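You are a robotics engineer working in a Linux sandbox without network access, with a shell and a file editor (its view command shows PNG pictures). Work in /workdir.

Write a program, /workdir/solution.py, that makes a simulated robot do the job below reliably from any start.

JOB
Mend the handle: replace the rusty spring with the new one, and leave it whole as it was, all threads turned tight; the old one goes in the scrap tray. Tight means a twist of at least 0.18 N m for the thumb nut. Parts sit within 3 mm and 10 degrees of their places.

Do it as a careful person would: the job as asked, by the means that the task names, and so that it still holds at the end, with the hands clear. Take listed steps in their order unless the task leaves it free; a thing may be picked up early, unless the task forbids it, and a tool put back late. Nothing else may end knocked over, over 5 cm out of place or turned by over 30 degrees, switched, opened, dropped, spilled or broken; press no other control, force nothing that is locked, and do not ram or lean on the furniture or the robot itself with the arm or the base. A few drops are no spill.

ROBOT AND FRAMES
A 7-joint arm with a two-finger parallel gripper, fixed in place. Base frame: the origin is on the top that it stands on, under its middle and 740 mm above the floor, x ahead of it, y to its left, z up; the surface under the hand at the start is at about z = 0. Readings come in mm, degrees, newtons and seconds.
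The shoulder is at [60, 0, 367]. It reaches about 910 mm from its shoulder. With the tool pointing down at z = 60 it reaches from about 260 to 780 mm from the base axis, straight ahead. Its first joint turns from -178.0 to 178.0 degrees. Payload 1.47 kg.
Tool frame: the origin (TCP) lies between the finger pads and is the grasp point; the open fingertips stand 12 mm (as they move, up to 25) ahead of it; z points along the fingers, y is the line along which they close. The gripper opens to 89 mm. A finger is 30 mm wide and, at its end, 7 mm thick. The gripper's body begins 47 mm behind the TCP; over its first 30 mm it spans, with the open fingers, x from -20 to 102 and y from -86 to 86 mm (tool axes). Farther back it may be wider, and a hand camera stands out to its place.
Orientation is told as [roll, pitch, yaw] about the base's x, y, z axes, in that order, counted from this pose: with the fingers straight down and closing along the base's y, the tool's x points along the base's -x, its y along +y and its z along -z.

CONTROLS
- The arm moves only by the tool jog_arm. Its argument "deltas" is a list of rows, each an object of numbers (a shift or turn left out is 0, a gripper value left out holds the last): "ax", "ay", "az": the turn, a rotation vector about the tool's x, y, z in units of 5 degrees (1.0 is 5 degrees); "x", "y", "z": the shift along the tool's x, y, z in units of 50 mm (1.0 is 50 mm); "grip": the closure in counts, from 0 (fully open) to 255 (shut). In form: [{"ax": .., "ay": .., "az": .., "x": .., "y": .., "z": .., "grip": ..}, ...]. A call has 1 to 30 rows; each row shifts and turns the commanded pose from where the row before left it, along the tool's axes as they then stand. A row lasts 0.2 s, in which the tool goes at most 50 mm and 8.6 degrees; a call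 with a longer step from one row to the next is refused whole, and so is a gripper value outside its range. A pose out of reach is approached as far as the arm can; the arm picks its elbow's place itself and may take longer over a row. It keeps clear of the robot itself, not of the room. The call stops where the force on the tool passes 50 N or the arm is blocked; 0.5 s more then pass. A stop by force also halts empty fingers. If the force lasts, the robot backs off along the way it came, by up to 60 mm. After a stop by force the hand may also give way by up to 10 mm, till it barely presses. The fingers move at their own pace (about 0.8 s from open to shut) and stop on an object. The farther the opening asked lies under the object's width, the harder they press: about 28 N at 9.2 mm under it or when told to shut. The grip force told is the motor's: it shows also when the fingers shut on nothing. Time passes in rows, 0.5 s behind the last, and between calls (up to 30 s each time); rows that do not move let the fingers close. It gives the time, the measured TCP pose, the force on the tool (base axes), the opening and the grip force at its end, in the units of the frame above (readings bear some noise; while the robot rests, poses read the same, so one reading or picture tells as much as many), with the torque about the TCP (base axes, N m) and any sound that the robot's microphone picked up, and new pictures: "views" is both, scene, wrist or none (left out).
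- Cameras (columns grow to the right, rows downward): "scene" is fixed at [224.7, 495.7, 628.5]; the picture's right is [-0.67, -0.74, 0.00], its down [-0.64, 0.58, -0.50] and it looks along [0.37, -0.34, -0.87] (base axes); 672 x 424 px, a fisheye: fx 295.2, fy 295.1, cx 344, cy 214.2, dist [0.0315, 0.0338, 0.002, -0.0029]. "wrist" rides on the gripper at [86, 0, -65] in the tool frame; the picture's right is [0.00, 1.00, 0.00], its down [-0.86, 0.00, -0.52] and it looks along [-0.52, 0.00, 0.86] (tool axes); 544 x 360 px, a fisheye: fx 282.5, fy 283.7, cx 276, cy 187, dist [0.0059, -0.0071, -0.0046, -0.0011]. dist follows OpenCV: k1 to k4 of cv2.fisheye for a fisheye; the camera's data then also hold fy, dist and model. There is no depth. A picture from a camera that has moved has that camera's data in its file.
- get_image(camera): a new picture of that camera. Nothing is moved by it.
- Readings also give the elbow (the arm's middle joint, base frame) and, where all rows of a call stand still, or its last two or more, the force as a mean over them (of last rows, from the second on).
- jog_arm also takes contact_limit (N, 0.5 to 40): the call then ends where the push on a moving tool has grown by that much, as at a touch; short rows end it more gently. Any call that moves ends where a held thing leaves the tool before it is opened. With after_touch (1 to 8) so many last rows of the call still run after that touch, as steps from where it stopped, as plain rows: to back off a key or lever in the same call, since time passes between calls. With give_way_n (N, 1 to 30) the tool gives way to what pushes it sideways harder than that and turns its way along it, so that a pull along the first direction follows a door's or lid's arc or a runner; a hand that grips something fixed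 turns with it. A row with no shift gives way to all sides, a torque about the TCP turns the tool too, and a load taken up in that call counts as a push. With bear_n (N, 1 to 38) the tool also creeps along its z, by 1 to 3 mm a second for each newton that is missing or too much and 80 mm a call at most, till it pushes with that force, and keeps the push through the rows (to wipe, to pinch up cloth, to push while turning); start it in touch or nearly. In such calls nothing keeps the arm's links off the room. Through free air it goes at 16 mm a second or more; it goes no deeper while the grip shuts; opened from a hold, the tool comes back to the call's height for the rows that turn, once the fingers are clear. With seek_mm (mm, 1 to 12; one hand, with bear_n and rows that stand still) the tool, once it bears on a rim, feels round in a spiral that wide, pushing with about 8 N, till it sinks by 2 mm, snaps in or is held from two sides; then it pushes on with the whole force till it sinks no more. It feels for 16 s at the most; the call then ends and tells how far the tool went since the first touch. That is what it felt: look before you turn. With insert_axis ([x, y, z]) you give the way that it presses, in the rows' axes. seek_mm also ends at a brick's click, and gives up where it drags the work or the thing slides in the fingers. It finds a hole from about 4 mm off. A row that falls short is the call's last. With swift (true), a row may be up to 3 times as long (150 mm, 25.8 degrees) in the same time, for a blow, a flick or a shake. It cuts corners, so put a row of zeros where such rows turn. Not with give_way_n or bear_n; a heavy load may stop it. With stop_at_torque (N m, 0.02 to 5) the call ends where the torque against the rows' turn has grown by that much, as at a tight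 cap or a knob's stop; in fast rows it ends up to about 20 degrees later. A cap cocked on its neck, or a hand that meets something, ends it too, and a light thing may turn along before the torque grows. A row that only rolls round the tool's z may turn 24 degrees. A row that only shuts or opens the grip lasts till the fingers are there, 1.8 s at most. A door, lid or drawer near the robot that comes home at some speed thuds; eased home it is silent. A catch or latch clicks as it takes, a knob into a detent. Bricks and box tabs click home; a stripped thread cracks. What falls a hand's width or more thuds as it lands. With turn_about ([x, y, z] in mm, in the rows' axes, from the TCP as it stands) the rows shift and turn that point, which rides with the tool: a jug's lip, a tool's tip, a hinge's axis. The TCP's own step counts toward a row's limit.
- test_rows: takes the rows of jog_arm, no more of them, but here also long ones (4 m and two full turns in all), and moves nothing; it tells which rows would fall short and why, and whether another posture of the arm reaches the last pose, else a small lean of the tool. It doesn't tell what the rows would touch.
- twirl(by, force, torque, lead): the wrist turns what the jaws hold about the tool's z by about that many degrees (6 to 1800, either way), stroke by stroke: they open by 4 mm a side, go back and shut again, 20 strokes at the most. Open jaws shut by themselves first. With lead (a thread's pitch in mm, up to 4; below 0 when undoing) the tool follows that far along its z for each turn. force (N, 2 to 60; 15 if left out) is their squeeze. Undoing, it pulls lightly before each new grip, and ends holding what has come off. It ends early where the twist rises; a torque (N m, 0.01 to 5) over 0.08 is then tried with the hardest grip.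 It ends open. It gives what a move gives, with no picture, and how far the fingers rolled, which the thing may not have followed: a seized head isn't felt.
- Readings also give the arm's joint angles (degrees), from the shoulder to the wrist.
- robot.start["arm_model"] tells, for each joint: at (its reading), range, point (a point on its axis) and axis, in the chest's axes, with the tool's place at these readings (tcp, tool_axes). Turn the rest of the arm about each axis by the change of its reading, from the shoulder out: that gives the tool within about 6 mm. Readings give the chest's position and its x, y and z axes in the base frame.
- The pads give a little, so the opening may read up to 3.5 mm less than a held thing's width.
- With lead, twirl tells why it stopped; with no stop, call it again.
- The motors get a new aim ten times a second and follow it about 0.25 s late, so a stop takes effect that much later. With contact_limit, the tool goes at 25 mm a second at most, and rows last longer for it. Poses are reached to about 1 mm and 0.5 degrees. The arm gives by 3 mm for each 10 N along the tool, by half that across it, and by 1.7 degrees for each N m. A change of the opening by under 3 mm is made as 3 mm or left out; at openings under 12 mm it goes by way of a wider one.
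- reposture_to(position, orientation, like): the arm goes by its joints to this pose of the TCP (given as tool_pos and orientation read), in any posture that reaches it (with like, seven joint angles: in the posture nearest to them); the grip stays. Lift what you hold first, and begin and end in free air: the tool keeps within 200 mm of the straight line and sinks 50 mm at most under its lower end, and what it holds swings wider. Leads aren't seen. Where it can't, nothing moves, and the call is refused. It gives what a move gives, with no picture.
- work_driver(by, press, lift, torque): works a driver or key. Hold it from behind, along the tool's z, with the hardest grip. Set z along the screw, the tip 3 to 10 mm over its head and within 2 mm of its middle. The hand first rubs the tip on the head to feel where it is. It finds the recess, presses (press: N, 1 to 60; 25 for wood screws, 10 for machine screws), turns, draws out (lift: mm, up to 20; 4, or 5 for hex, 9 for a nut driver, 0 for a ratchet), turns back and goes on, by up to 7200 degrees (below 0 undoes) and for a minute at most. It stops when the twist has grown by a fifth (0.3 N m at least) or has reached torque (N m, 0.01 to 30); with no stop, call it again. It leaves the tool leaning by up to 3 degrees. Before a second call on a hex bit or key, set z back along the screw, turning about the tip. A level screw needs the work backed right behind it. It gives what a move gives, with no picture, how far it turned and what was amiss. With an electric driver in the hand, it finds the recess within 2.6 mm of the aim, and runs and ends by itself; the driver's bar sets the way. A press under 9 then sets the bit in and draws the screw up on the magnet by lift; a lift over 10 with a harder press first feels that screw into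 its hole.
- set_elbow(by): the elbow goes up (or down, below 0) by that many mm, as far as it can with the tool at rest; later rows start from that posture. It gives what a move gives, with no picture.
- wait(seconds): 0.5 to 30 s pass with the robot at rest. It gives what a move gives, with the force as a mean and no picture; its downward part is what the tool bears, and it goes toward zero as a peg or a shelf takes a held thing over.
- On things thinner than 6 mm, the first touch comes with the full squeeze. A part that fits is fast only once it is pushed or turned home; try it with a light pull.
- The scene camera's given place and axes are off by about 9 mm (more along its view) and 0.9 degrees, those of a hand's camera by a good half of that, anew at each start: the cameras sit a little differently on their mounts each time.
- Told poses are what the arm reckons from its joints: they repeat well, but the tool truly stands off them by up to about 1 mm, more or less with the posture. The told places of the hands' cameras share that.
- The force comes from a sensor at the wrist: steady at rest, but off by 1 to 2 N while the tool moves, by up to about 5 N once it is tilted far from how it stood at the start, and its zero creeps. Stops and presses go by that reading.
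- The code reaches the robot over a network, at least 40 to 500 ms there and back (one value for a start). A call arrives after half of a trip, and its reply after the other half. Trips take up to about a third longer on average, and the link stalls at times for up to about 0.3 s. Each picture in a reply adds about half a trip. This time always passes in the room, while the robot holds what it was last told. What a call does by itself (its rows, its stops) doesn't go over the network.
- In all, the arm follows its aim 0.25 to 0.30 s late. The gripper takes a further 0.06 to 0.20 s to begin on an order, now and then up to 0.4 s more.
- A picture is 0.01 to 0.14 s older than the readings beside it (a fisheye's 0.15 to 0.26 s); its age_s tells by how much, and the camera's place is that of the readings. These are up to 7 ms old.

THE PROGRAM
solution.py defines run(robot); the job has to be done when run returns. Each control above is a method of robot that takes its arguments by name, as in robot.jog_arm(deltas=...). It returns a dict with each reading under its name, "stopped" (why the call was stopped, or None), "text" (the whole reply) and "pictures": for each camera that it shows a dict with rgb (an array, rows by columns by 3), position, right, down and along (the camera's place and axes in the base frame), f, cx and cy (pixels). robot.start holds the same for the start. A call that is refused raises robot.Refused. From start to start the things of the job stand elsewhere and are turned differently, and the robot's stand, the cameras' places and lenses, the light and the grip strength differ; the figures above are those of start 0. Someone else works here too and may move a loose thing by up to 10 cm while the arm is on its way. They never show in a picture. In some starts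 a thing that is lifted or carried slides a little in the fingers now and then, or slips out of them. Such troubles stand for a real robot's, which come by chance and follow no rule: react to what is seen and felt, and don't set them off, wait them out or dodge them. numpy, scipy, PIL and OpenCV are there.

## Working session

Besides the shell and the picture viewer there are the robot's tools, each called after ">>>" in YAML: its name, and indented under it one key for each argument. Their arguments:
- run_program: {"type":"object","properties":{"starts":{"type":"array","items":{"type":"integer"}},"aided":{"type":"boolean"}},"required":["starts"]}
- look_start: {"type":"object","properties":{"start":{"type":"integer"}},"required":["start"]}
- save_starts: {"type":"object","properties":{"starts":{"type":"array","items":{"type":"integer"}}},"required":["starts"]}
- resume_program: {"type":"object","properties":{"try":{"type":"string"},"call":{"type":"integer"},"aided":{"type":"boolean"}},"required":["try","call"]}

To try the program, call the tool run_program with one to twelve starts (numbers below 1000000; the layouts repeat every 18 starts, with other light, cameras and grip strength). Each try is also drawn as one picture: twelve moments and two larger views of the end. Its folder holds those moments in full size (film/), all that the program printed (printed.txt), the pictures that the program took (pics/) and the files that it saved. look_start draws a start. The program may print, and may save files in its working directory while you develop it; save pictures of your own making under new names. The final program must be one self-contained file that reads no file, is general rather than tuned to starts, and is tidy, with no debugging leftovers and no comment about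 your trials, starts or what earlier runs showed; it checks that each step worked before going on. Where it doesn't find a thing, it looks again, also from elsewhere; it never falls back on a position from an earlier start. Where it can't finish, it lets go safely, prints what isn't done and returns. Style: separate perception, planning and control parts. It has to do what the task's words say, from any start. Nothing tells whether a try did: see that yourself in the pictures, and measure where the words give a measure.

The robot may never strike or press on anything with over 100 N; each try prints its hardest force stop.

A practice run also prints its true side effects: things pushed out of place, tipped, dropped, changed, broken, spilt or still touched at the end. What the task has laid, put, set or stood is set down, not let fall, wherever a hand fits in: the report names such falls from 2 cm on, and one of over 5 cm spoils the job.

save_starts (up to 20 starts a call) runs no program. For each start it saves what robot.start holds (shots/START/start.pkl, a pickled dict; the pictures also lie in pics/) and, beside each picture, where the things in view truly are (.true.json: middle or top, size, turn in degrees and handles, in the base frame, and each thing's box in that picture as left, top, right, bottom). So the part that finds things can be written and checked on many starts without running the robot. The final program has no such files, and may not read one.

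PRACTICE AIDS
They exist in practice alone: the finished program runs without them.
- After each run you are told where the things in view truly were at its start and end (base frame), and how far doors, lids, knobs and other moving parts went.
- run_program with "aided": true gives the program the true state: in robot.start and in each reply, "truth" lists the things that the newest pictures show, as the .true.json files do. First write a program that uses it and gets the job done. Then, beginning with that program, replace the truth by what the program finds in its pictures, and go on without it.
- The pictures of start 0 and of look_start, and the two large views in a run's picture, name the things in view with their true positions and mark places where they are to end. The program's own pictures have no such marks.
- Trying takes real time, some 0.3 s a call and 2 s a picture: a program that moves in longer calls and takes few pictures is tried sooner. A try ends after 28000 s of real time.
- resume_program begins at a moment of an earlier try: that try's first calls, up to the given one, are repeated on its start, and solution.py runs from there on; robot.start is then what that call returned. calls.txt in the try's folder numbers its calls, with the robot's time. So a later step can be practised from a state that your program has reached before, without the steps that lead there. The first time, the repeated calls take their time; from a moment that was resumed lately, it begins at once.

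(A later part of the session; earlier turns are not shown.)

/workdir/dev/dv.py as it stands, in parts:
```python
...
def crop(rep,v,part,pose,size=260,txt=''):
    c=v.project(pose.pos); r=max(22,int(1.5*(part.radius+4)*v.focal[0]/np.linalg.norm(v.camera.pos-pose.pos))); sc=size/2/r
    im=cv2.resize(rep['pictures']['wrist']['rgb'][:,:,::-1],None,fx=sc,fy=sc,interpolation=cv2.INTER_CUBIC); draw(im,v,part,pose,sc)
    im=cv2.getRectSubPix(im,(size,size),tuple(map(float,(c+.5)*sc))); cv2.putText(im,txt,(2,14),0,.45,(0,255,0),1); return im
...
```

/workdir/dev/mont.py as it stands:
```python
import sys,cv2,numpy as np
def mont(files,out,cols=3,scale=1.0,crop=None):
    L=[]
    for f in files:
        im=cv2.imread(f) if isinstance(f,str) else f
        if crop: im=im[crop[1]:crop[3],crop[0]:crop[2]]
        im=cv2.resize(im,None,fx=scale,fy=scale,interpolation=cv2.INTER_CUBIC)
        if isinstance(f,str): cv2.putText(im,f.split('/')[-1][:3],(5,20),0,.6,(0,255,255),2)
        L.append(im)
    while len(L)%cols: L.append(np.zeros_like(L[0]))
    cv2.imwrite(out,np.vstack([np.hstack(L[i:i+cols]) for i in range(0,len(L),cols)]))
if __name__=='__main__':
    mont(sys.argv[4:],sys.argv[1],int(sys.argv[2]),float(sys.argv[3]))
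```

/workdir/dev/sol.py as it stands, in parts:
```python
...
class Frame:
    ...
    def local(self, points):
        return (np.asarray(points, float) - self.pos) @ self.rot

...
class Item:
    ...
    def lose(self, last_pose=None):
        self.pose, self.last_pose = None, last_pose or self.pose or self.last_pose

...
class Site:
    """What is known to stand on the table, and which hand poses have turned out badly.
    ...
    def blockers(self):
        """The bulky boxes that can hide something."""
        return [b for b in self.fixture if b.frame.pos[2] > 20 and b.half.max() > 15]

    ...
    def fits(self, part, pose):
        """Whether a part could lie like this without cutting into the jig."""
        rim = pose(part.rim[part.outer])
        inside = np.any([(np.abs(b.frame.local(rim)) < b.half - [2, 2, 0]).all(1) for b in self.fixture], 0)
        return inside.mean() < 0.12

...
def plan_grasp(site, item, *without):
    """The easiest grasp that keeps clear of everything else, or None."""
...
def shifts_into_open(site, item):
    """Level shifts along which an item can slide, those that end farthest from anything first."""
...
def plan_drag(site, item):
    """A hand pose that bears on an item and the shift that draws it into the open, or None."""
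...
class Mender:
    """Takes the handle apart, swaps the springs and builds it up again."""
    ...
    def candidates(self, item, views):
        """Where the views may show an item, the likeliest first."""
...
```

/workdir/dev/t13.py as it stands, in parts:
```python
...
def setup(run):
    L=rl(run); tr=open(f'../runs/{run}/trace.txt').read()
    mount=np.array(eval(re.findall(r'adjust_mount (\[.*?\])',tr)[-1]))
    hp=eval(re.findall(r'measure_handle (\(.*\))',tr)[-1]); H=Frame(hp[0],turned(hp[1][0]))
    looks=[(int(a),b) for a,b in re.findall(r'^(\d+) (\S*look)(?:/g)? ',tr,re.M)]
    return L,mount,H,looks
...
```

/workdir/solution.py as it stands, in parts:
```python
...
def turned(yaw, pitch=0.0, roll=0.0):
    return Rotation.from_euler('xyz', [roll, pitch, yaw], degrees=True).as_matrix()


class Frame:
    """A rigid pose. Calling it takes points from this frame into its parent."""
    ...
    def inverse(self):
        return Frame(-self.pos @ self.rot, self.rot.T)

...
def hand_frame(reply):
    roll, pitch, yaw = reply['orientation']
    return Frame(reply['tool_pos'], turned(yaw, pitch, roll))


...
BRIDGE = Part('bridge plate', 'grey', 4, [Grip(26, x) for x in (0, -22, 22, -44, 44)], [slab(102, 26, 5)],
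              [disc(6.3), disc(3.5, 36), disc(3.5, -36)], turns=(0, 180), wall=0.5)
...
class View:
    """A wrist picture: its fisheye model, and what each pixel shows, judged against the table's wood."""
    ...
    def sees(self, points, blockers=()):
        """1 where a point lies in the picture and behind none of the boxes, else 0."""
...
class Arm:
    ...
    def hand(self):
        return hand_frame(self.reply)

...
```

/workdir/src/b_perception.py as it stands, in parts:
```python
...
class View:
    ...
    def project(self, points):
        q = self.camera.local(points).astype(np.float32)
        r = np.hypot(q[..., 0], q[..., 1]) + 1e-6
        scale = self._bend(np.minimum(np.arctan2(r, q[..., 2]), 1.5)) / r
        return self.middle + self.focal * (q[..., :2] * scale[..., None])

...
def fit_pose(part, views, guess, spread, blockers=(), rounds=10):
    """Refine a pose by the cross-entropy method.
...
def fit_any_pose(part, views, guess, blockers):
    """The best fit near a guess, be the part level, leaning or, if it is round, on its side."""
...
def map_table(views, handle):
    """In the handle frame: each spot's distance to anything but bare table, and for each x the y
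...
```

```bash
cd /workdir && cat dev/t13.py | head -60; cat dev/dv.py | head -60; ls runs/026_start100/pics | head -8; cat runs/026_start100/pics/000_wrist.json | head -c 900; echo; sed -n 60,130p runs/026_start100/calls.txt | cut -c1-170
```

```text
from dv import *
import re,sys
def setup(run):
    L=rl(run); tr=open(f'../runs/{run}/trace.txt').read()
    mount=np.array(eval(re.findall(r'adjust_mount (\[.*?\])',tr)[-1]))
    hp=eval(re.findall(r'measure_handle (\(.*\))',tr)[-1]); H=Frame(hp[0],turned(hp[1][0]))
    looks=[(int(a),b) for a,b in re.findall(r'^(\d+) (\S*look)(?:/g)? ',tr,re.M)]
    return L,mount,H,looks
if __name__=='__main__':
    L,mount,H,looks=setup('017_start35')
    ids=[i for i,n in looks if 200<i<245 and 'search/look' in n]; print(ids)
    V=[View(L[i][2],mount) for i in ids]
    P=Frame([429,324,8])
    ims=[crop(L[i][2],v,OLD_SPRING,P,200,str(i)) for i,v in zip(ids,V) if v.sees(P.pos[None])[0]]
    raw=[]
    for i,v in zip(ids,V):
        if v.sees(P.pos[None])[0]:
            c=v.project(P.pos); raw.append(cv2.resize(cv2.getRectSubPix(L[i][2]['pictures']['wrist']['rgb'][:,:,::-1].copy(),(50,50),tuple(map(float,c))),(200,200),interpolation=cv2.INTER_CUBIC))
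    red=[cv2.cvtColor(cv2.resize((cv2.getRectSubPix(v.kinds['red'],(50,50),tuple(map(float,v.project(P.pos))))*255).astype(np.uint8),(200,200)),8) for v in V if v.sees(P.pos[None])[0]]
    cv2.imwrite('/tmp/a.png',np.vstack([np.hstack(raw[:7]),np.hstack(red[:7])]))
    print(fit_pose(OLD_SPRING,V[:7],P,(3,3,2.5,0,0,0)).score)
from sol import *
import pickle,time,os
from mont import mont
np.set_printoptions(precision=1,suppress=True,linewidth=200)
def draw(im,v,part,pose,sc=1,col=(0,255,255)):
    for z,c in ((1,col),(-1,(255,0,255))):
        for p in v.project(pose(part.rim+z*UP*part.height/2)): cv2.circle(im,tuple((((p+.5)*sc-.5)*8).astype(int).tolist()),6,c,-1,cv2.LINE_AA,3)
def crop(rep,v,part,pose,size=260,txt=''):
    c=v.project(pose.pos); r=max(22,int(1.5*(part.radius+4)*v.focal[0]/np.linalg.norm(v.camera.pos-pose.pos))); sc=size/2/r
    im=cv2.resize(rep['pictures']['wrist']['rgb'][:,:,::-1],None,fx=sc,fy=sc,interpolation=cv2.INTER_CUBIC); draw(im,v,part,pose,sc)
    im=cv2.getRectSubPix(im,(size,size),tuple(map(float,(c+.5)*sc))); cv2.putText(im,txt,(2,14),0,.45,(0,255,0),1); return im
def ld(s):
    L=pickle.load(open(f'../runs/011_start{s}/log.pkl','rb')); T={t['name']:t for l in L for t in l['truth']}; t=T['bridge plate']
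    f=f'/tmp/m{s}.npy'
    if not os.path.exists(f): np.save(f,calibrate_mount([View(l,np.zeros(6)) for l in L[:8]],t['centre'])[0])
    return L,[View(l,np.load(f)) for l in L],Frame([*t['centre'][:2],0],turned(t['yaw'])),T

def rl(run):
    "log of a run with decoded pictures: list of (name, kwargs, reply)"
    L=pickle.load(open(f'/workdir/runs/{run}/log.pkl','rb'))
    for n,k,r in L:
        for p in r['pictures'].values(): p['rgb']=cv2.imdecode(p['rgb'],1)
    return L
def truth(r,name): return [t for t in r.get('truth') or [] if t['name']==name]
000_scene.json
000_scene.png
000_wrist.json
000_wrist.png
005_wrist.json
005_wrist.png
008_wrist.json
008_wrist.png
{"position": [256.6, -275.5, 401.3], "right": [-0.0002, 1.0, -0.001], "down": [0.8562, 0.0007, 0.5167], "along": [0.5167, -0.0007, -0.8562], "f": 282.5, "cx": 276.0, "cy": 187.0, "fy": 283.7, "dist": [0.0059, -0.0071, -0.0046, -0.0011], "model": "fisheye", "age_s": 0.181}
60 513.3 s jog_arm
61 515.2 s jog_arm
62 515.8 s test_rows
63 522.4 s jog_arm
64 524.1 s jog_arm
65 526.7 s jog_arm
66 529.2 s jog_arm
67 531.1 s jog_arm
68 533.3 s jog_arm
69 535.0 s jog_arm
70 536.6 s jog_arm
71 538.6 s jog_arm
72 539.9 s jog_arm
73 541.6 s jog_arm
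74 543.8 s jog_arm
75 545.3 s jog_arm
76 547.3 s jog_arm
77 549.9 s jog_arm
78 550.6 s test_rows
79 552.6 s jog_arm
80 554.6 s jog_arm
81 557.1 s jog_arm
82 558.4 s jog_arm
83 560.6 s jog_arm
84 562.5 s jog_arm
85 563.7 s jog_arm
86 566.3 s jog_arm
87 567.5 s jog_arm
88 570.1 s jog_arm
89 571.3 s jog_arm
90 574.9 s jog_arm
91 576.0 s jog_arm
92 579.1 s jog_arm
93 580.3 s jog_arm
94 583.4 s jog_arm
95 584.6 s jog_arm
96 588.4 s jog_arm
97 589.6 s jog_arm
98 592.8 s jog_arm
99 593.9 s jog_arm
100 596.1 s jog_arm
101 597.4 s jog_arm
102 600.4 s jog_arm
103 601.6 s jog_arm
104 614.4 s jog_arm
105 616.8 s jog_arm
106 618.0 s jog_arm
107 620.6 s jog_arm
108 621.7 s jog_arm
109 624.4 s jog_arm
110 625.6 s jog_arm
111 629.2 s jog_arm
112 630.4 s jog_arm
113 633.4 s jog_arm
114 634.6 s jog_arm
115 637.6 s jog_arm
116 638.8 s jog_arm
117 642.6 s jog_arm
118 643.8 s jog_arm
119 647.3 s jog_arm
120 648.4 s jog_arm
121 650.6 s jog_arm
122 651.8 s jog_arm
123 654.9 s jog_arm
124 656.0 s jog_arm
125 668.8 s jog_arm
126 670.6 s jog_arm
127 671.8 s jog_arm
128 674.4 s jog_arm
129 675.5 s jog_arm
130 678.2 s jog_arm
```

```bash
cd /workdir && cat dev/rec.py; cat dev/drop.py; cat dev/build.py; ls dev
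```

```text
# ---- development recorder (not part of the final program)
import pickle as _pk, traceback as _tb, time as _tm, sys as _sys
import warnings as _wn; _wn.filterwarnings("ignore",message="Gimbal")
_LOG=[]; _F=None
def _w(*a):
    global _F
    if _F is None: _F=open('trace.txt','w')
    print(*a,file=_F,flush=True)
class _Rec:
    def __init__(s,r): s.r=r; s.start=r.start; s.Refused=r.Refused; s.n=0; s.keep('start',{},r.start)
    def keep(s,name,k,r):
        c={x:y for x,y in r.items() if x!='pictures'}; c['pictures']={}
        for cam,p in (r.get('pictures') or {}).items():
            if cam=='wrist': c['pictures'][cam]={**p,'rgb':cv2.imencode('.png',p['rgb'])[1]}
        _LOG.append((name,k,c))
        f=_sys._getframe(2); st=[]
        while f: 
            if f.f_code.co_name not in('_call','f','<module>','run','_run0','attempt','looks_from','picture') and f.f_globals is globals(): st.append(f.f_code.co_name)
            f=f.f_back
        ex=[l for l in r.get('text','').split('\n') if l.startswith(('stopped','fingers rolled','sound','out of')) or 'heard' in l or 'reach' in l]
        kk={a:b for a,b in k.items() if a!='deltas'}
        _w(len(_LOG)-1,'/'.join(st[::-1]),'t%.0f'%r['time_s'],r['tool_pos'],r['orientation'],'F',r['contact_force'],'g',r['finger_gap'],'j',[round(x) for x in r['joint angles']],kk or '',' | '.join(ex)[:200])
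    def __getattr__(s,name):
        def f(**k):
            try: r=getattr(s.r,name)(**k)
            except s.Refused as e: _w('REFUSED',name,e); raise
            if name=='test_rows':
                if r.get('would fall short'): _w('   # TEST',r['text'][:200])
            else: s.keep(name,k,r)
            return r
        return f
def _spy(name,fmt):
    g=globals()[name]
    def f(*a,**k):
        t=_tm.time(); r=g(*a,**k); m=fmt(a,r)
        if m: _w('   #',name,m,'%.1fs'%(_tm.time()-t))
        return r
    globals()[name]=f
def _p(F): return None if F is None else (np.round(F.pos,1).tolist(),np.round(F.angles,1).tolist())
_spy('fit_pose',lambda a,r: None if len(a)>5 and a[5]==6 or a[0] is NUT and tuple(a[3][:3])==(1.5,1.5,0) else f'{a[0].name} n{len(a[1])} {_p(r.pose)} d{np.round(r.pose.pos-a[2].pos,1).tolist()} s{r.score:.2f}')
_spy('calibrate_mount',lambda a,r: f'{np.round(r[0],2).tolist()} {len(r[1])}')
_spy('adjust_mount',lambda a,r: f'{np.round(r[0],2).tolist()} {len(r[1])}/{len(a[1])}' if len(a[0])>7 else None)
_spy('measure_handle',lambda a,r: str(_p(r)))
_spy('spot_handle',lambda a,r: str(_p(r)))
_spy('plan_grasp',lambda a,r: str(r and (_p(r.hand),r.gap)))
_spy('plan_set_down',lambda a,r: str(r and _p(r.hand)))
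_spy('plan_drag',lambda a,r: str(r and (_p(r.hand),r.shift.round())))
_gu=Mender.give_up
def _gu2(s,t):
    if not isinstance(t,Trouble): _w(_tb.format_exc()); _tb.print_exc(file=_sys.stdout)
    _gu(s,t)
Mender.give_up=_gu2
_run0=run
def run(robot):
    try: _run0(_Rec(robot))
    except Exception: _w(_tb.format_exc()); print(_tb.format_exc()[-250:])
    finally: _pk.dump(_LOG,open('log.pkl','wb'))


# ---- development: practise recovery by letting go of carried parts at random
_DROPS=[]; _RNG=None; _P=0.13
_get0=_Rec.__getattr__
def _get(s,name):
    f=_get0(s,name)
    if name!='jog_arm': return f
    def g(**k):
        global _RNG
        if _RNG is None: _RNG=np.random.default_rng(int(abs(np.sum(s.start['pictures']['wrist']['rgb'].astype(int))))+_SEED)
        last=_LOG[-1][2]; rows=k['deltas']; fr=_sys._getframe(1); m=None
        while fr:
            if isinstance(fr.f_locals.get('self'),Mender): m=fr.f_locals['self']; break
            fr=fr.f_back
        path=sum(np.linalg.norm([r.get(a,0) for a in 'xyz']) for r in rows)*50
        if m and m.item and path>25 and 'x' in rows[0] and len(_DROPS)<7 and _RNG.random()<_P*(2.5 if 'spring' in m.item.part.name else 0.7):
            _DROPS.append(1)
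            j=int(_RNG.integers(len(rows))); rows=[dict(r) for r in rows[:j+3]]; rows[j]['grip']=int((88.9-last['finger_gap']-12)/.349)
            _w('   # INJECT',m.item.part.name); f(**{**k,'deltas':rows}); r=dict(f(deltas=[dict(grip=215),{},{}]))
            r['stopped']='the held thing left the tool'; _LOG[-1][2]['stopped']=r['stopped']; return r
        return f(**k)
    return g
_Rec.__getattr__=_get
_SEED=2
import sys,glob,os
d=os.path.dirname(os.path.abspath(__file__))+'/..'
s=''.join(open(f).read() for f in sorted(glob.glob(d+'/src/*.py')))
open(d+'/dev/sol.py','w').write(s)
if len(sys.argv)>1:
    open(d+'/solution.py','w').write(s+(''.join(open(d+'/dev/'+f).read() for f in sys.argv[1:] if f!='final')))
aid.py
base.py
build.py
calib.py
cam.py
collect.py
collect2.py
dragtest.py
drop.py
dv.py
e1.py
e2.py
e3.py
e4.py
e5.py
ed.py
ev.py
lint.py
log007.pkl
meas.py
mont.py
probe.py
rec.py
slips.py
sol.py
solution_v5.py
t1.py
t10.py
t11.py
t12.py
t13.py
t14.py
t15.py
t16.py
t17.py
t18.py
t19.py
t2.py
t20.py
t21.py
t22.py
t23.py
t24.py
t25.py
t26.py
t27.py
t28.py
t29.py
t3.py
t4.py
t5.py
t6.py
t7.py
t8.py
t9.py
tr.py
```

```bash
cd /workdir/runs/026_start100/pics && python3 -c "
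import cv2,numpy as np
ids=[87,89,91,93,95,97]
import glob,os
fs=sorted(glob.glob('*_wrist.png'))
fs=[f for f in fs if 80<=int(f[:3])<=108][:12]
print(fs)
ims=[cv2.putText(cv2.imread(f),f[:3],(5,20),0,.7,(0,255,0),2) for f in fs]
cv2.imwrite('/tmp/a.png',np.vstack([np.hstack(ims[i:i+3]) for i in range(0,12,3)]))
"
```

```text
['106_wrist.png', '108_wrist.png']Traceback (most recent call last):
  File "<string>", line 9, in <module>
    cv2.imwrite('/tmp/a.png',np.vstack([np.hstack(ims[i:i+3]) for i in range(0,12,3)]))
                                        ~~~~~~~~~^^^^^^^^^^^^
    return _nx.concatenate(arrs, 1, dtype=dtype, casting=casting)
           ~~~~~~~~~~~~~~~^^^^^^^^^^^^^^^^^^^^^^^^^^^^^^^^^^^^^^^
ValueError: need at least one array to concatenate
```

View /tmp/a.png

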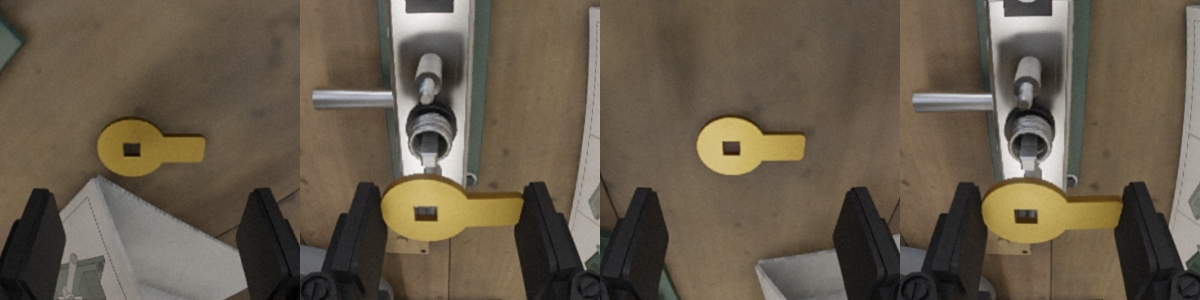

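```bash
cd /workdir && python3 dev/build.py rec.py && ls runs/026_start100/pics | grep png | tr '\n' ' ' | cut -c1-900
```

```text
000_scene.png 000_wrist.png 005_wrist.png 008_wrist.png 010_wrist.png 013_wrist.png 016_wrist.png 019_wrist.png 021_wrist.png 024_wrist.png 027_wrist.png 030_wrist.png 106_wrist.png 108_wrist.png 110_wrist.png 112_wrist.png 115_wrist.png 117_wrist.png 119_wrist.png 121_wrist.png 123_wrist.png 125_wrist.png 129_wrist.png 131_wrist.png 133_wrist.png 135_wrist.png 137_wrist.png 139_wrist.png 141_wrist.png 144_wrist.png 146_wrist.png 148_wrist.png 151_wrist.png 153_wrist.png 155_wrist.png 158_wrist.png 160_wrist.png 162_wrist.png 164_wrist.png 166_wrist.png 168_wrist.png 170_wrist.png 174_wrist.png 176_wrist.png 178_wrist.png 180_wrist.png 182_wrist.png 184_wrist.png 186_wrist.png 188_wrist.png 190_wrist.png 192_wrist.png 196_wrist.png 198_wrist.png 200_wrist.png 202_wrist.png 204_wrist.png 206_wrist.png 209_wrist.png 211_wrist.png 213_wrist.png 215_wrist.png 218_wrist.png 220_wrist.png 222_
```

>>> run_program:
  starts: [100]
  aided: true

```text
start 100: the program ran to its end; ended at 1395 s after 386 calls; force stops 0; side effects: none; picture: runs/027_start100/film.png
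truly, at the start (base frame, mm): spring seat middle [490.0, -231.0, 65.0], turned -45.0 degrees; new spring middle [641.0, -326.0, 8.0], turned 127.0 degrees; latch tongue middle [497.0, -224.0, 87.0], turned -45.0 degrees; bridge plate middle [490.0, -231.0, 92.0], turned -45.0 degrees; thumb nut middle [465.0, -206.0, 102.0], turned -45.0 degrees; thumb nut middle [515.0, -257.0, 102.0], turned -45.0 degrees; handle scrap top [320.0, -111.0, 4.0], turned -42.0 degrees; scrap tray middle [320.0, -111.0, 12.0], turned -42.0 degrees; handle leaflet middle [697.0, -166.0, 133.0], turned -46.0 degrees
truly, at the end (base frame, mm): spring seat middle [490.0, -232.0, 65.0], turned -45.0 degrees; latch tongue middle [497.0, -224.0, 87.0], turned -45.0 degrees; bridge plate middle [491.0, -231.0, 92.0], turned -45.0 degrees; thumb nut middle [465.0, -206.0, 101.0], turned 120.0 degrees; thumb nut middle [515.0, -257.0, 102.0], turned 120.0 degrees; rusty spring middle [319.0, -111.0, 12.0], turned -45.0 degrees; handle scrap top [320.0, -111.0, 4.0], turned -42.0 degrees; handle leaflet middle [697.0, -166.0, 133.0], turned -46.0 degrees; scrap tray middle [320.0, -111.0, 12.0], turned -42.0 degrees
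bridge plate: the part slipped out of the fingers
bridge plate: the part slipped out of the fingers
thumb nut: the part slipped out of the fingers
The handle is mended.
```

```bash
cd /workdir && cp dev/solution_v5.py solution.py && cat > dev/t30.py <<'EOF'
from t13 import *
import json,glob
L,mount,H,looks=setup('027_start100')
r0=L[looks[0][0]][2]; p0=r0['pictures']['wrist']
def camframe(p):
    u,_,vt=np.linalg.svd(np.array([p['right'],p['down'],p['along']],float).T); return Frame(p['position'],u@vt)
cih=hand_frame(r0).inverse()@camframe(p0)
def load(run,n,gap=88.8):
    p=json.load(open(f'../runs/{run}/pics/{n:03d}_wrist.json')); p['rgb']=cv2.imread(f'../runs/{run}/pics/{n:03d}_wrist.png')[:,:,::-1].copy()
    h=camframe(p)@cih.inverse(); y,pi,ro=h.angles
    return dict(pictures={'wrist':p},orientation=[ro,pi,y],tool_pos=h.pos,finger_gap=gap)
ids=sorted(int(f[-13:-10]) for f in glob.glob('../runs/026_start100/pics/*_wrist.png'))
if __name__=='__main__':
    print(ids[:70]); print(mount,H.pos,H.yaw)
    P=Frame([474,-310,20],turned(-32))
    ims=[]
    for n in ids[12:12+24]:
        r=load('026_start100',n); v=View(r,mount)
        print(n,np.round(v.hand.pos),round(v.hand.yaw),v.sees(P.pos[None]))
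        ims.append(crop(r,v,BRIDGE,P,260,str(n)))
    cv2.imwrite('/tmp/a.png',np.vstack([np.hstack(ims[i:i+6]) for i in range(0,24,6)]))
EOF
cd dev && python3 t30.py
```

```text
[0, 5, 8, 10, 13, 16, 19, 21, 24, 27, 30, 106, 108, 110, 112, 115, 117, 119, 121, 123, 125, 129, 131, 133, 135, 137, 139, 141, 144, 146, 148, 151, 153, 155, 158, 160, 162, 164, 166, 168, 170, 174, 176, 178, 180, 182, 184, 186, 188, 190, 192, 196, 198, 200, 202, 204, 206, 209, 211, 213, 215, 218, 220, 222, 224, 227, 229, 231, 233, 235]
[-0.4  3.5  2.  -0.3  0.9  0.6] [ 490.  -231.4    0. ] -45.2
108 [ 490. -232.  150.] 152 [1.]
110 [ 489. -232.  150.] -153 [1.]
112 [ 490. -231.  260.] 152 [1.]
115 [ 490. -233.  205.] 82 [1.]
117 [ 490. -233.  205.] 17 [1.]
119 [ 569. -310.  225.] 114 [1.]
121 [ 412. -154.  224.] -169 [1.]
123 [ 490. -231.  205.] -138 [1.]
125 [ 488. -233.  204.] -74 [1.]
129 [ 472. -314.  149.] -7 [1.]
131 [ 474. -312.  150.] 48 [1.]
133 [ 474. -313.  150.] 103 [1.]
135 [ 331. -152.  260.] 151 [0.]
137 [ 331. -153.  205.] 81 [0.]
139 [ 330. -154.  206.] 16 [1.]
141 [ 408. -229.  225.] 112 [1.]
144 [ 339. -107.  225.] -166 [1.]
146 [ 328. -152.  205.] -139 [1.]
148 [ 328. -153.  205.] -74 [1.]
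151 [ -30. -268.  150.] 16 [0.]
153 [ -29. -268.  150.] 71 [0.]
155 [ -30. -267.  150.] 126 [0.]
158 [ 571. -393.  260.] 142 [1.]
160 [ 571. -393.  206.] 73 [1.]
```

View /tmp/a.png

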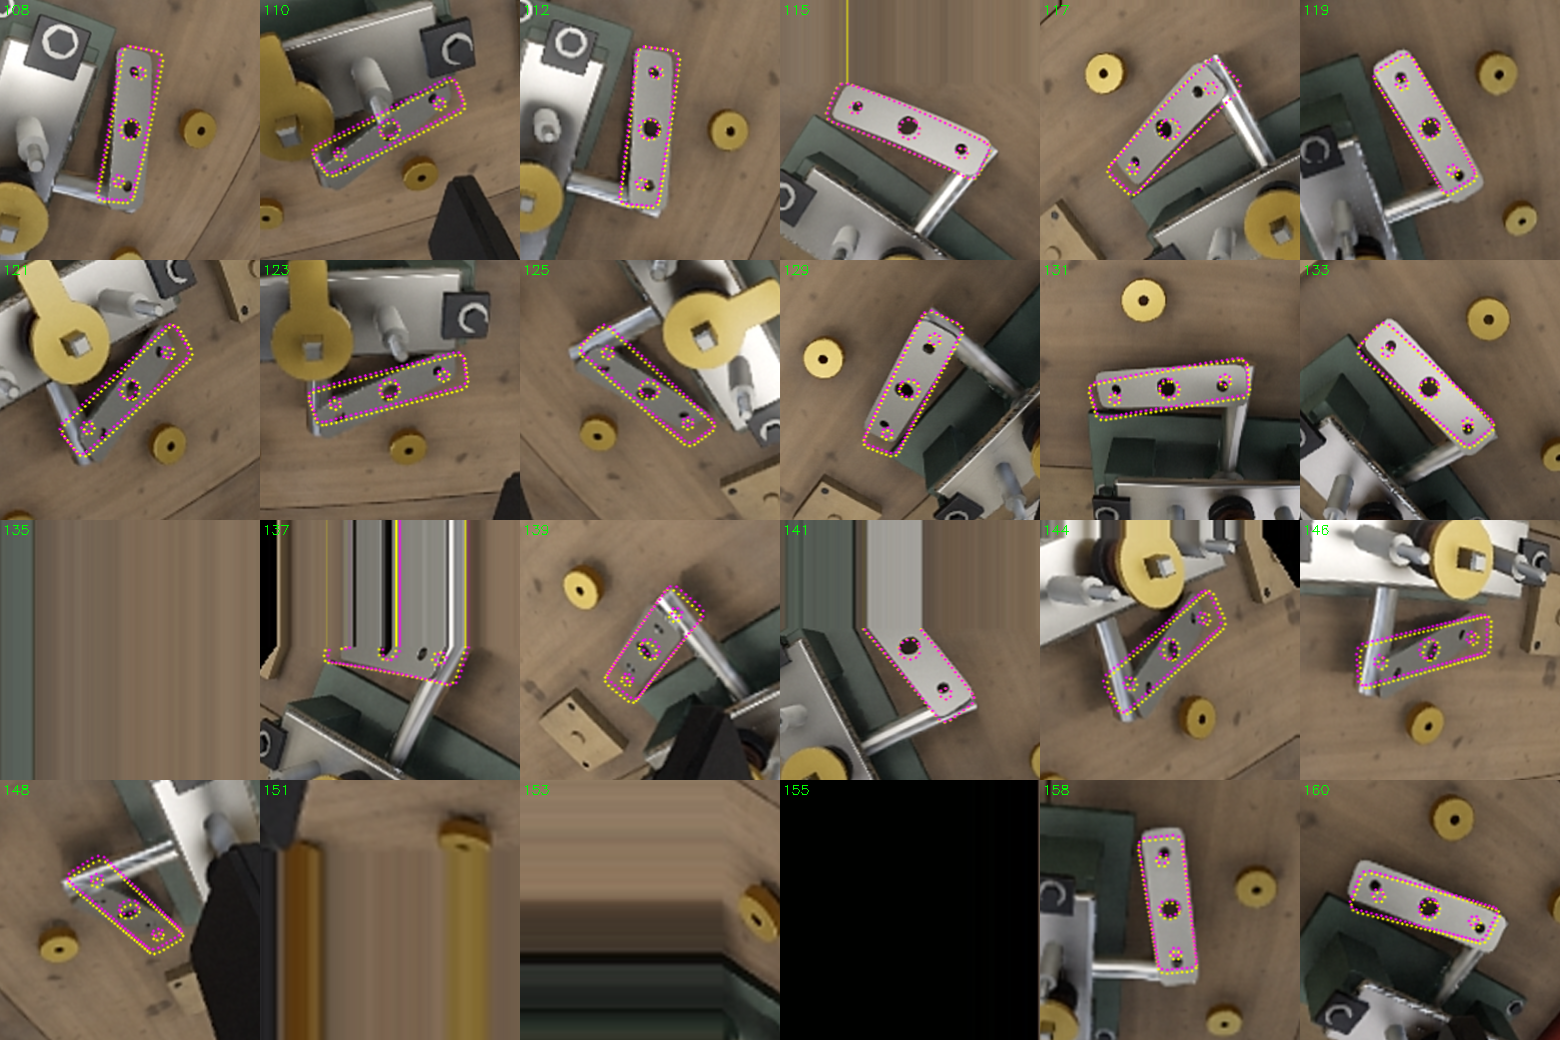

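```bash
cd /workdir/dev && cat > t31.py <<'EOF'
from t30 import *
V=[View(load('026_start100',n),mount) for n in (112,115,117,119,121,123,125)]
C=[View(load('026_start100',n),mount) for n in (129,131,133)]
site=Site(H,map_table(V,H))
m=Mender.__new__(Mender); m.site=site
site.bridge.lose(); site.nuts[0].pose=site.nuts[1].pose=None
def pp(F): return np.round(F.pos,1),np.round(F.angles,1)
cs=m.candidates(site.bridge,V)
for c in cs: print('cand',pp(c.pose),c.score)
for c in cs[:1]:
    t=time.time(); f=fit_any_pose(BRIDGE,C,c.pose,site.blockers()); print('any',pp(f.pose),f.score,site.fits(BRIDGE,f.pose),time.time()-t)
g=fit_pose(BRIDGE,C,Frame([474,-310,20],turned(-32,22)),(2,2,2,5,5,5),site.blockers(),14); print('true',pp(g.pose),g.score,site.fits(BRIDGE,g.pose))
site.bridge.pose=g.pose
gr=plan_grasp(site,site.bridge); print(gr and (pp(gr.hand),gr.gap))
print(H.local(g.pose(BRIDGE.rim[BRIDGE.outer]))[::6].round())
EOF
python3 t31.py
```

```text
cand (array([ 473.3, -312.1,   14.8]), array([-29.9,   0. ,   0. ])) 0.5023508344954157
any (array([ 474. , -312.5,   19.9]), array([-31.3,  19.6,  11.8])) 0.8759674252385637 False 0.5871398448944092
true (array([ 473.7, -312.6,   20.6]), array([-31.3,  20. ,   7.1])) 0.8759108801328 False
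None
[[  5. -92.  36.]
 [ -2. -73.  39.]
 [ 13. -64.  33.]
 [ 32. -59.  26.]
 [ 51. -54.  19.]
 [ 69. -50.  13.]
 [ 88. -46.   5.]
 [ 94. -65.   2.]
 [ 78. -74.   8.]
 [ 60. -79.  15.]
 [ 41. -83.  22.]
 [ 23. -88.  29.]]
```

```bash
cd /workdir/dev && cat > t32.py <<'EOF'
from t30 import *
ids=[10,13,16,19,21,24,27,30]
ims=[]
for n in ids:
    r=load('026_start100',n); v=View(r,mount); sc=4
    im=cv2.resize(r['pictures']['wrist']['rgb'][:,:,::-1],None,fx=sc,fy=sc,interpolation=cv2.INTER_CUBIC)
    for z,col in ((30,(0,255,0)),(38,(0,0,255))):
        for p in v.project(H([[0,y,z] for y in range(-100,-19,10)])): cv2.circle(im,tuple((((p+.5)*sc-.5)).astype(int).tolist()),2,col,-1)
    c=v.project(H([0,-60,30]))
    ims.append(cv2.getRectSubPix(im,(400,400),tuple(map(float,(c+.5)*sc))))
cv2.imwrite('/tmp/a.png',np.vstack([np.hstack(ims[:4]),np.hstack(ims[4:])]))
EOF
python3 t32.py; cat >> t31.py <<'EOF'
t=time.time(); d=plan_drag(site,site.bridge); print(d and (pp(H.inverse()@d.hand),d.shift@H.rot),time.time()-t); print([np.round(s@H.rot) for s in shifts_into_open(site,site.bridge)])
EOF
python3 t31.py | tail -2
```

```text
None 0.14241647720336914
[array([ 52., -30.,   0.]), array([52., 30.,  0.])]
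```

View /tmp/a.png

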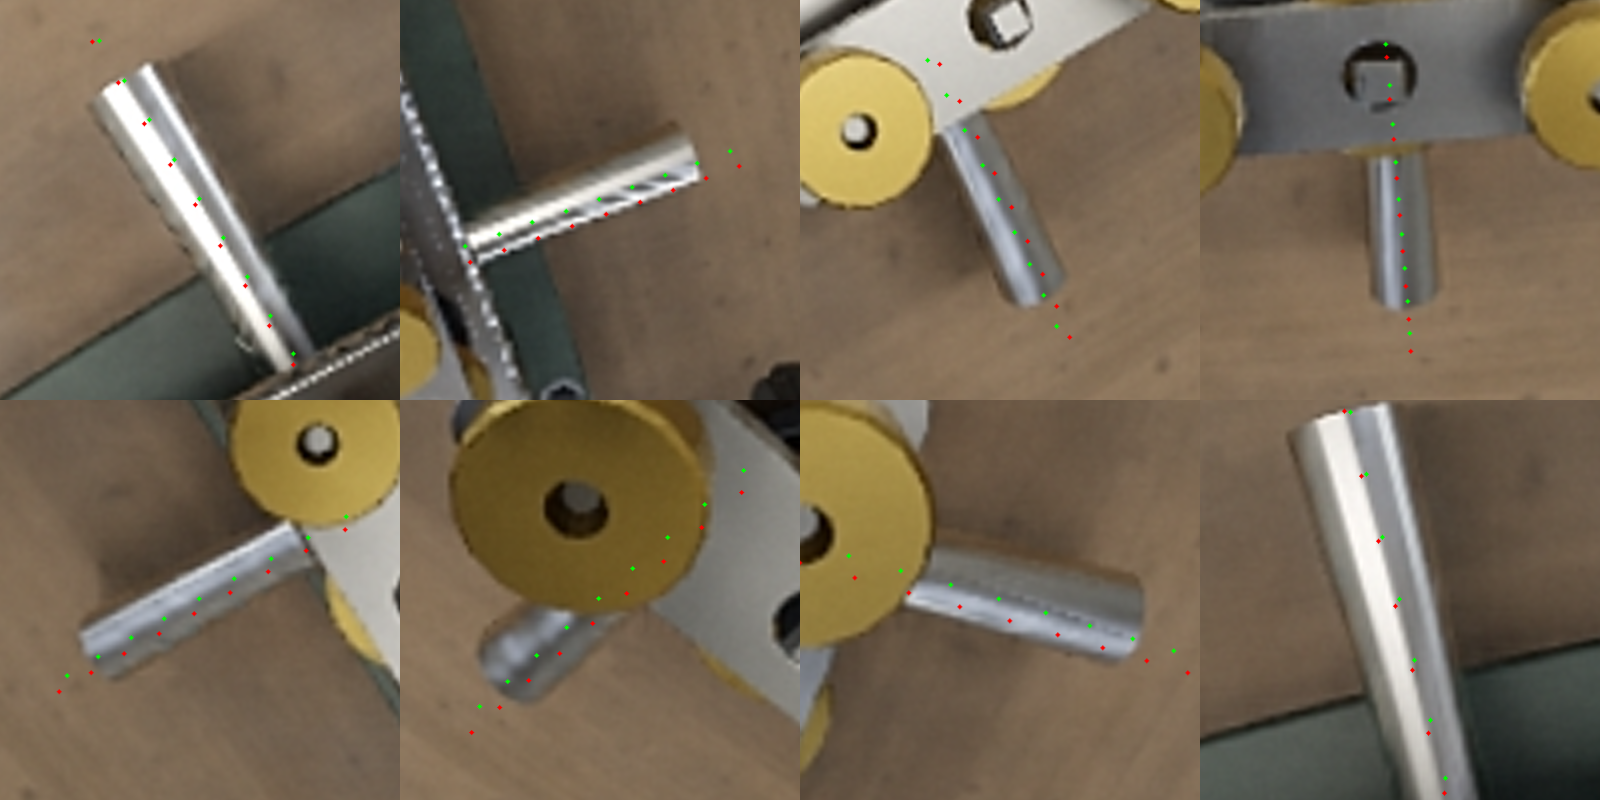

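```bash
cd /workdir/dev && cat slips.py | head -30; cat ed.py; cat ev.py | head -40; cat dragtest.py | head -60; grep -h -B0 "left the tool" ../runs/*/trace.txt | grep -v INJECT | cut -c1-150 | awk '{print $2}' | sort | uniq -c | sort -rn | head -20; python3 -c "import mujoco" 
```

```text
import sys,glob,pickle,re,numpy as np
from sol import *
for d in sorted(sum([glob.glob(f'/workdir/runs/{p}_start*') for p in sys.argv[1:]],[])):
    L=pickle.load(open(d+'/log.pkl','rb')); tr=open(d+'/trace.txt').read()
    m=re.findall(r'measure_handle (\(.*\))',tr)
    if not m: continue
    hp=eval(m[-1]); H=Frame(hp[0],turned(hp[1][0]))
    names={int(a):b for a,b in re.findall(r'^(\d+) (\S+)',tr,re.M)}
    known={}
    for i,(n,k,r) in enumerate(L):
        if 'left the tool' in (r['stopped'] or ''):
            w=round(L[i-1][2]['finger_gap'])
            before=[t for l in L[:i] if l[2].get('pictures') for t in l[2].get('truth') or [] if 'centre' in t][-60:]
            new={}
            for l in L[i:i+34]:
                if not l[2].get('pictures'): continue
                for t in l[2].get('truth') or []:
                    if 'centre' in t and any(x in t['name'] for x in {True:('nut','bridge','spring'),False:('tongue',)}[w<30]) and 'seat' not in t['name']:
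                        if not any(b['name']==t['name'] and np.linalg.norm(np.subtract(b['centre'],t['centre']))<3 for b in before):
                            new[(t['name'],*np.round(H.local(t['centre'])).astype(int).tolist())]=[round(x) for x in t['size']]
            print(d[-12:],i,names[i].split('/')[0],'w',w,'hand',np.round(H.local(r['tool_pos'])).astype(int),'->',str(new).replace("'",'')[:200])
A,B,C,D,E=[f'/workdir/src/{x}.py' for x in('a_model','b_perception','c_planning','d_control','e_job')]
def sub(f,a,b,n=1):
    s=open(f).read(); assert s.count(a)==n,(f,a,s.count(a)); open(f,'w').write(s.replace(a,b))
def between(f,a,b,new):
    s=open(f).read(); assert s.count(a)==1,(f,a,s.count(a)); i=s.index(a); j=s.index(b,i+1) if b else len(s); open(f,'w').write(s[:i]+new+s[j:])
import sys,re
f=sys.argv[1]; lo=int(sys.argv[2]) if len(sys.argv)>2 else 0; hi=int(sys.argv[3]) if len(sys.argv)>3 else 10**6; full=len(sys.argv)>4
n=0
for l in open(f'/workdir/runs/{f}/trace.txt'):
    l=l.rstrip().replace(', ',',').replace('fit_pose ','').replace("'",'').replace('stopped in row','@').replace('the force on the tool changed','touch').replace('contact_limit','cl')
    m=re.match(r'(\d+) ',l)
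    if m: n=int(m.group(1))
    if not lo<=n<=hi: continue
    if not full:
        if m and not re.search('twirl|seek|clasp|recover|out of reach|left the|sound|heard|passed|block',l): continue
        s=re.search(r' s(-?\d\.\d\d) ',l)
        if s and ' n7 ' in l and float(s.group(1))<.4: continue
    l=re.sub(r' F \[.*?\]','',l) if not full else l; l=re.sub(r'\{by.*?\}','',l); l=re.sub(r'^(\d+) \S*?(\w+/\w+/\w+) ',r'\1 \2 ',l); l=re.sub(r' \d+\.\ds$','',l)
    print(l[:215])


def run(robot):
    m=Mender(robot); m.survey(); s=m.site
    r=robot.r.test_rows(deltas=[dict(x=.5)]*3); print({k:v for k,v in r.items()})
    r=robot.r.test_rows(deltas=[dict(x=.9)]*20); print({k:v for k,v in r.items()})
    for it in (*s.nuts,s.bridge,s.tongue): m.attempt(m.take_off,it)
    for it in (s.nuts[0],s.bridge,s.tongue,s.new_spring,s.nuts[1]):
        for k in range(2):
            m.locate(it); p=it.pose; d=plan_drag(s,it)
            if d is None: print('none'); continue
            hand,shift=d
            if k:
                hs=[h for c,spot,h in drag_holds(it) if 30<h.tilt and strain(h)<1.5 and (spot-p.pos)@unit(shift)<-3 and s.clearance([h,h.shifted(shift)],hand_shape(0),it).min()>5]
                hand=hs[len(hs)//2]
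            try: m.drag(it,hand,shift); m.locate(it)
            except Trouble as t: print(t); m.recover(t); m.locate(it)
            print(it.part.name,np.round(hand.angles),np.round(shift),np.round(it.pose.pos-p.pos),round(it.pose.tilt))
     21 
      4 take_off/park/set_down/travel/move
      3 take_off/park/set_down/travel/move/g
      2 fit_plate/fetch/pick_up/rise/move/g
      2 fit_nut/fetch/pick_up/rise/move
      1 take_off/take/take_from_seat/lift_off/move/g
      1 take_off/take/take_from_seat/lift_off/move
      1 take_off/park/set_down/feel_down/move/g
      1 scrap/take/pick_up/rise/move/g
      1 recover/park/set_down/travel/move
      1 fit_plate/lower_into/travel/move/g
      1 fit_plate/lower_into/travel/move
      1 fit_plate/lower_into/check_hold/look
      1 fit_plate/fetch/pick_up/rise/move
      1 fit_plate/fetch/pick_up/hover_over/find_grasp/park/set_down/travel/move
      1 fit_nut/fetch/pick_up/rise/move/g
```

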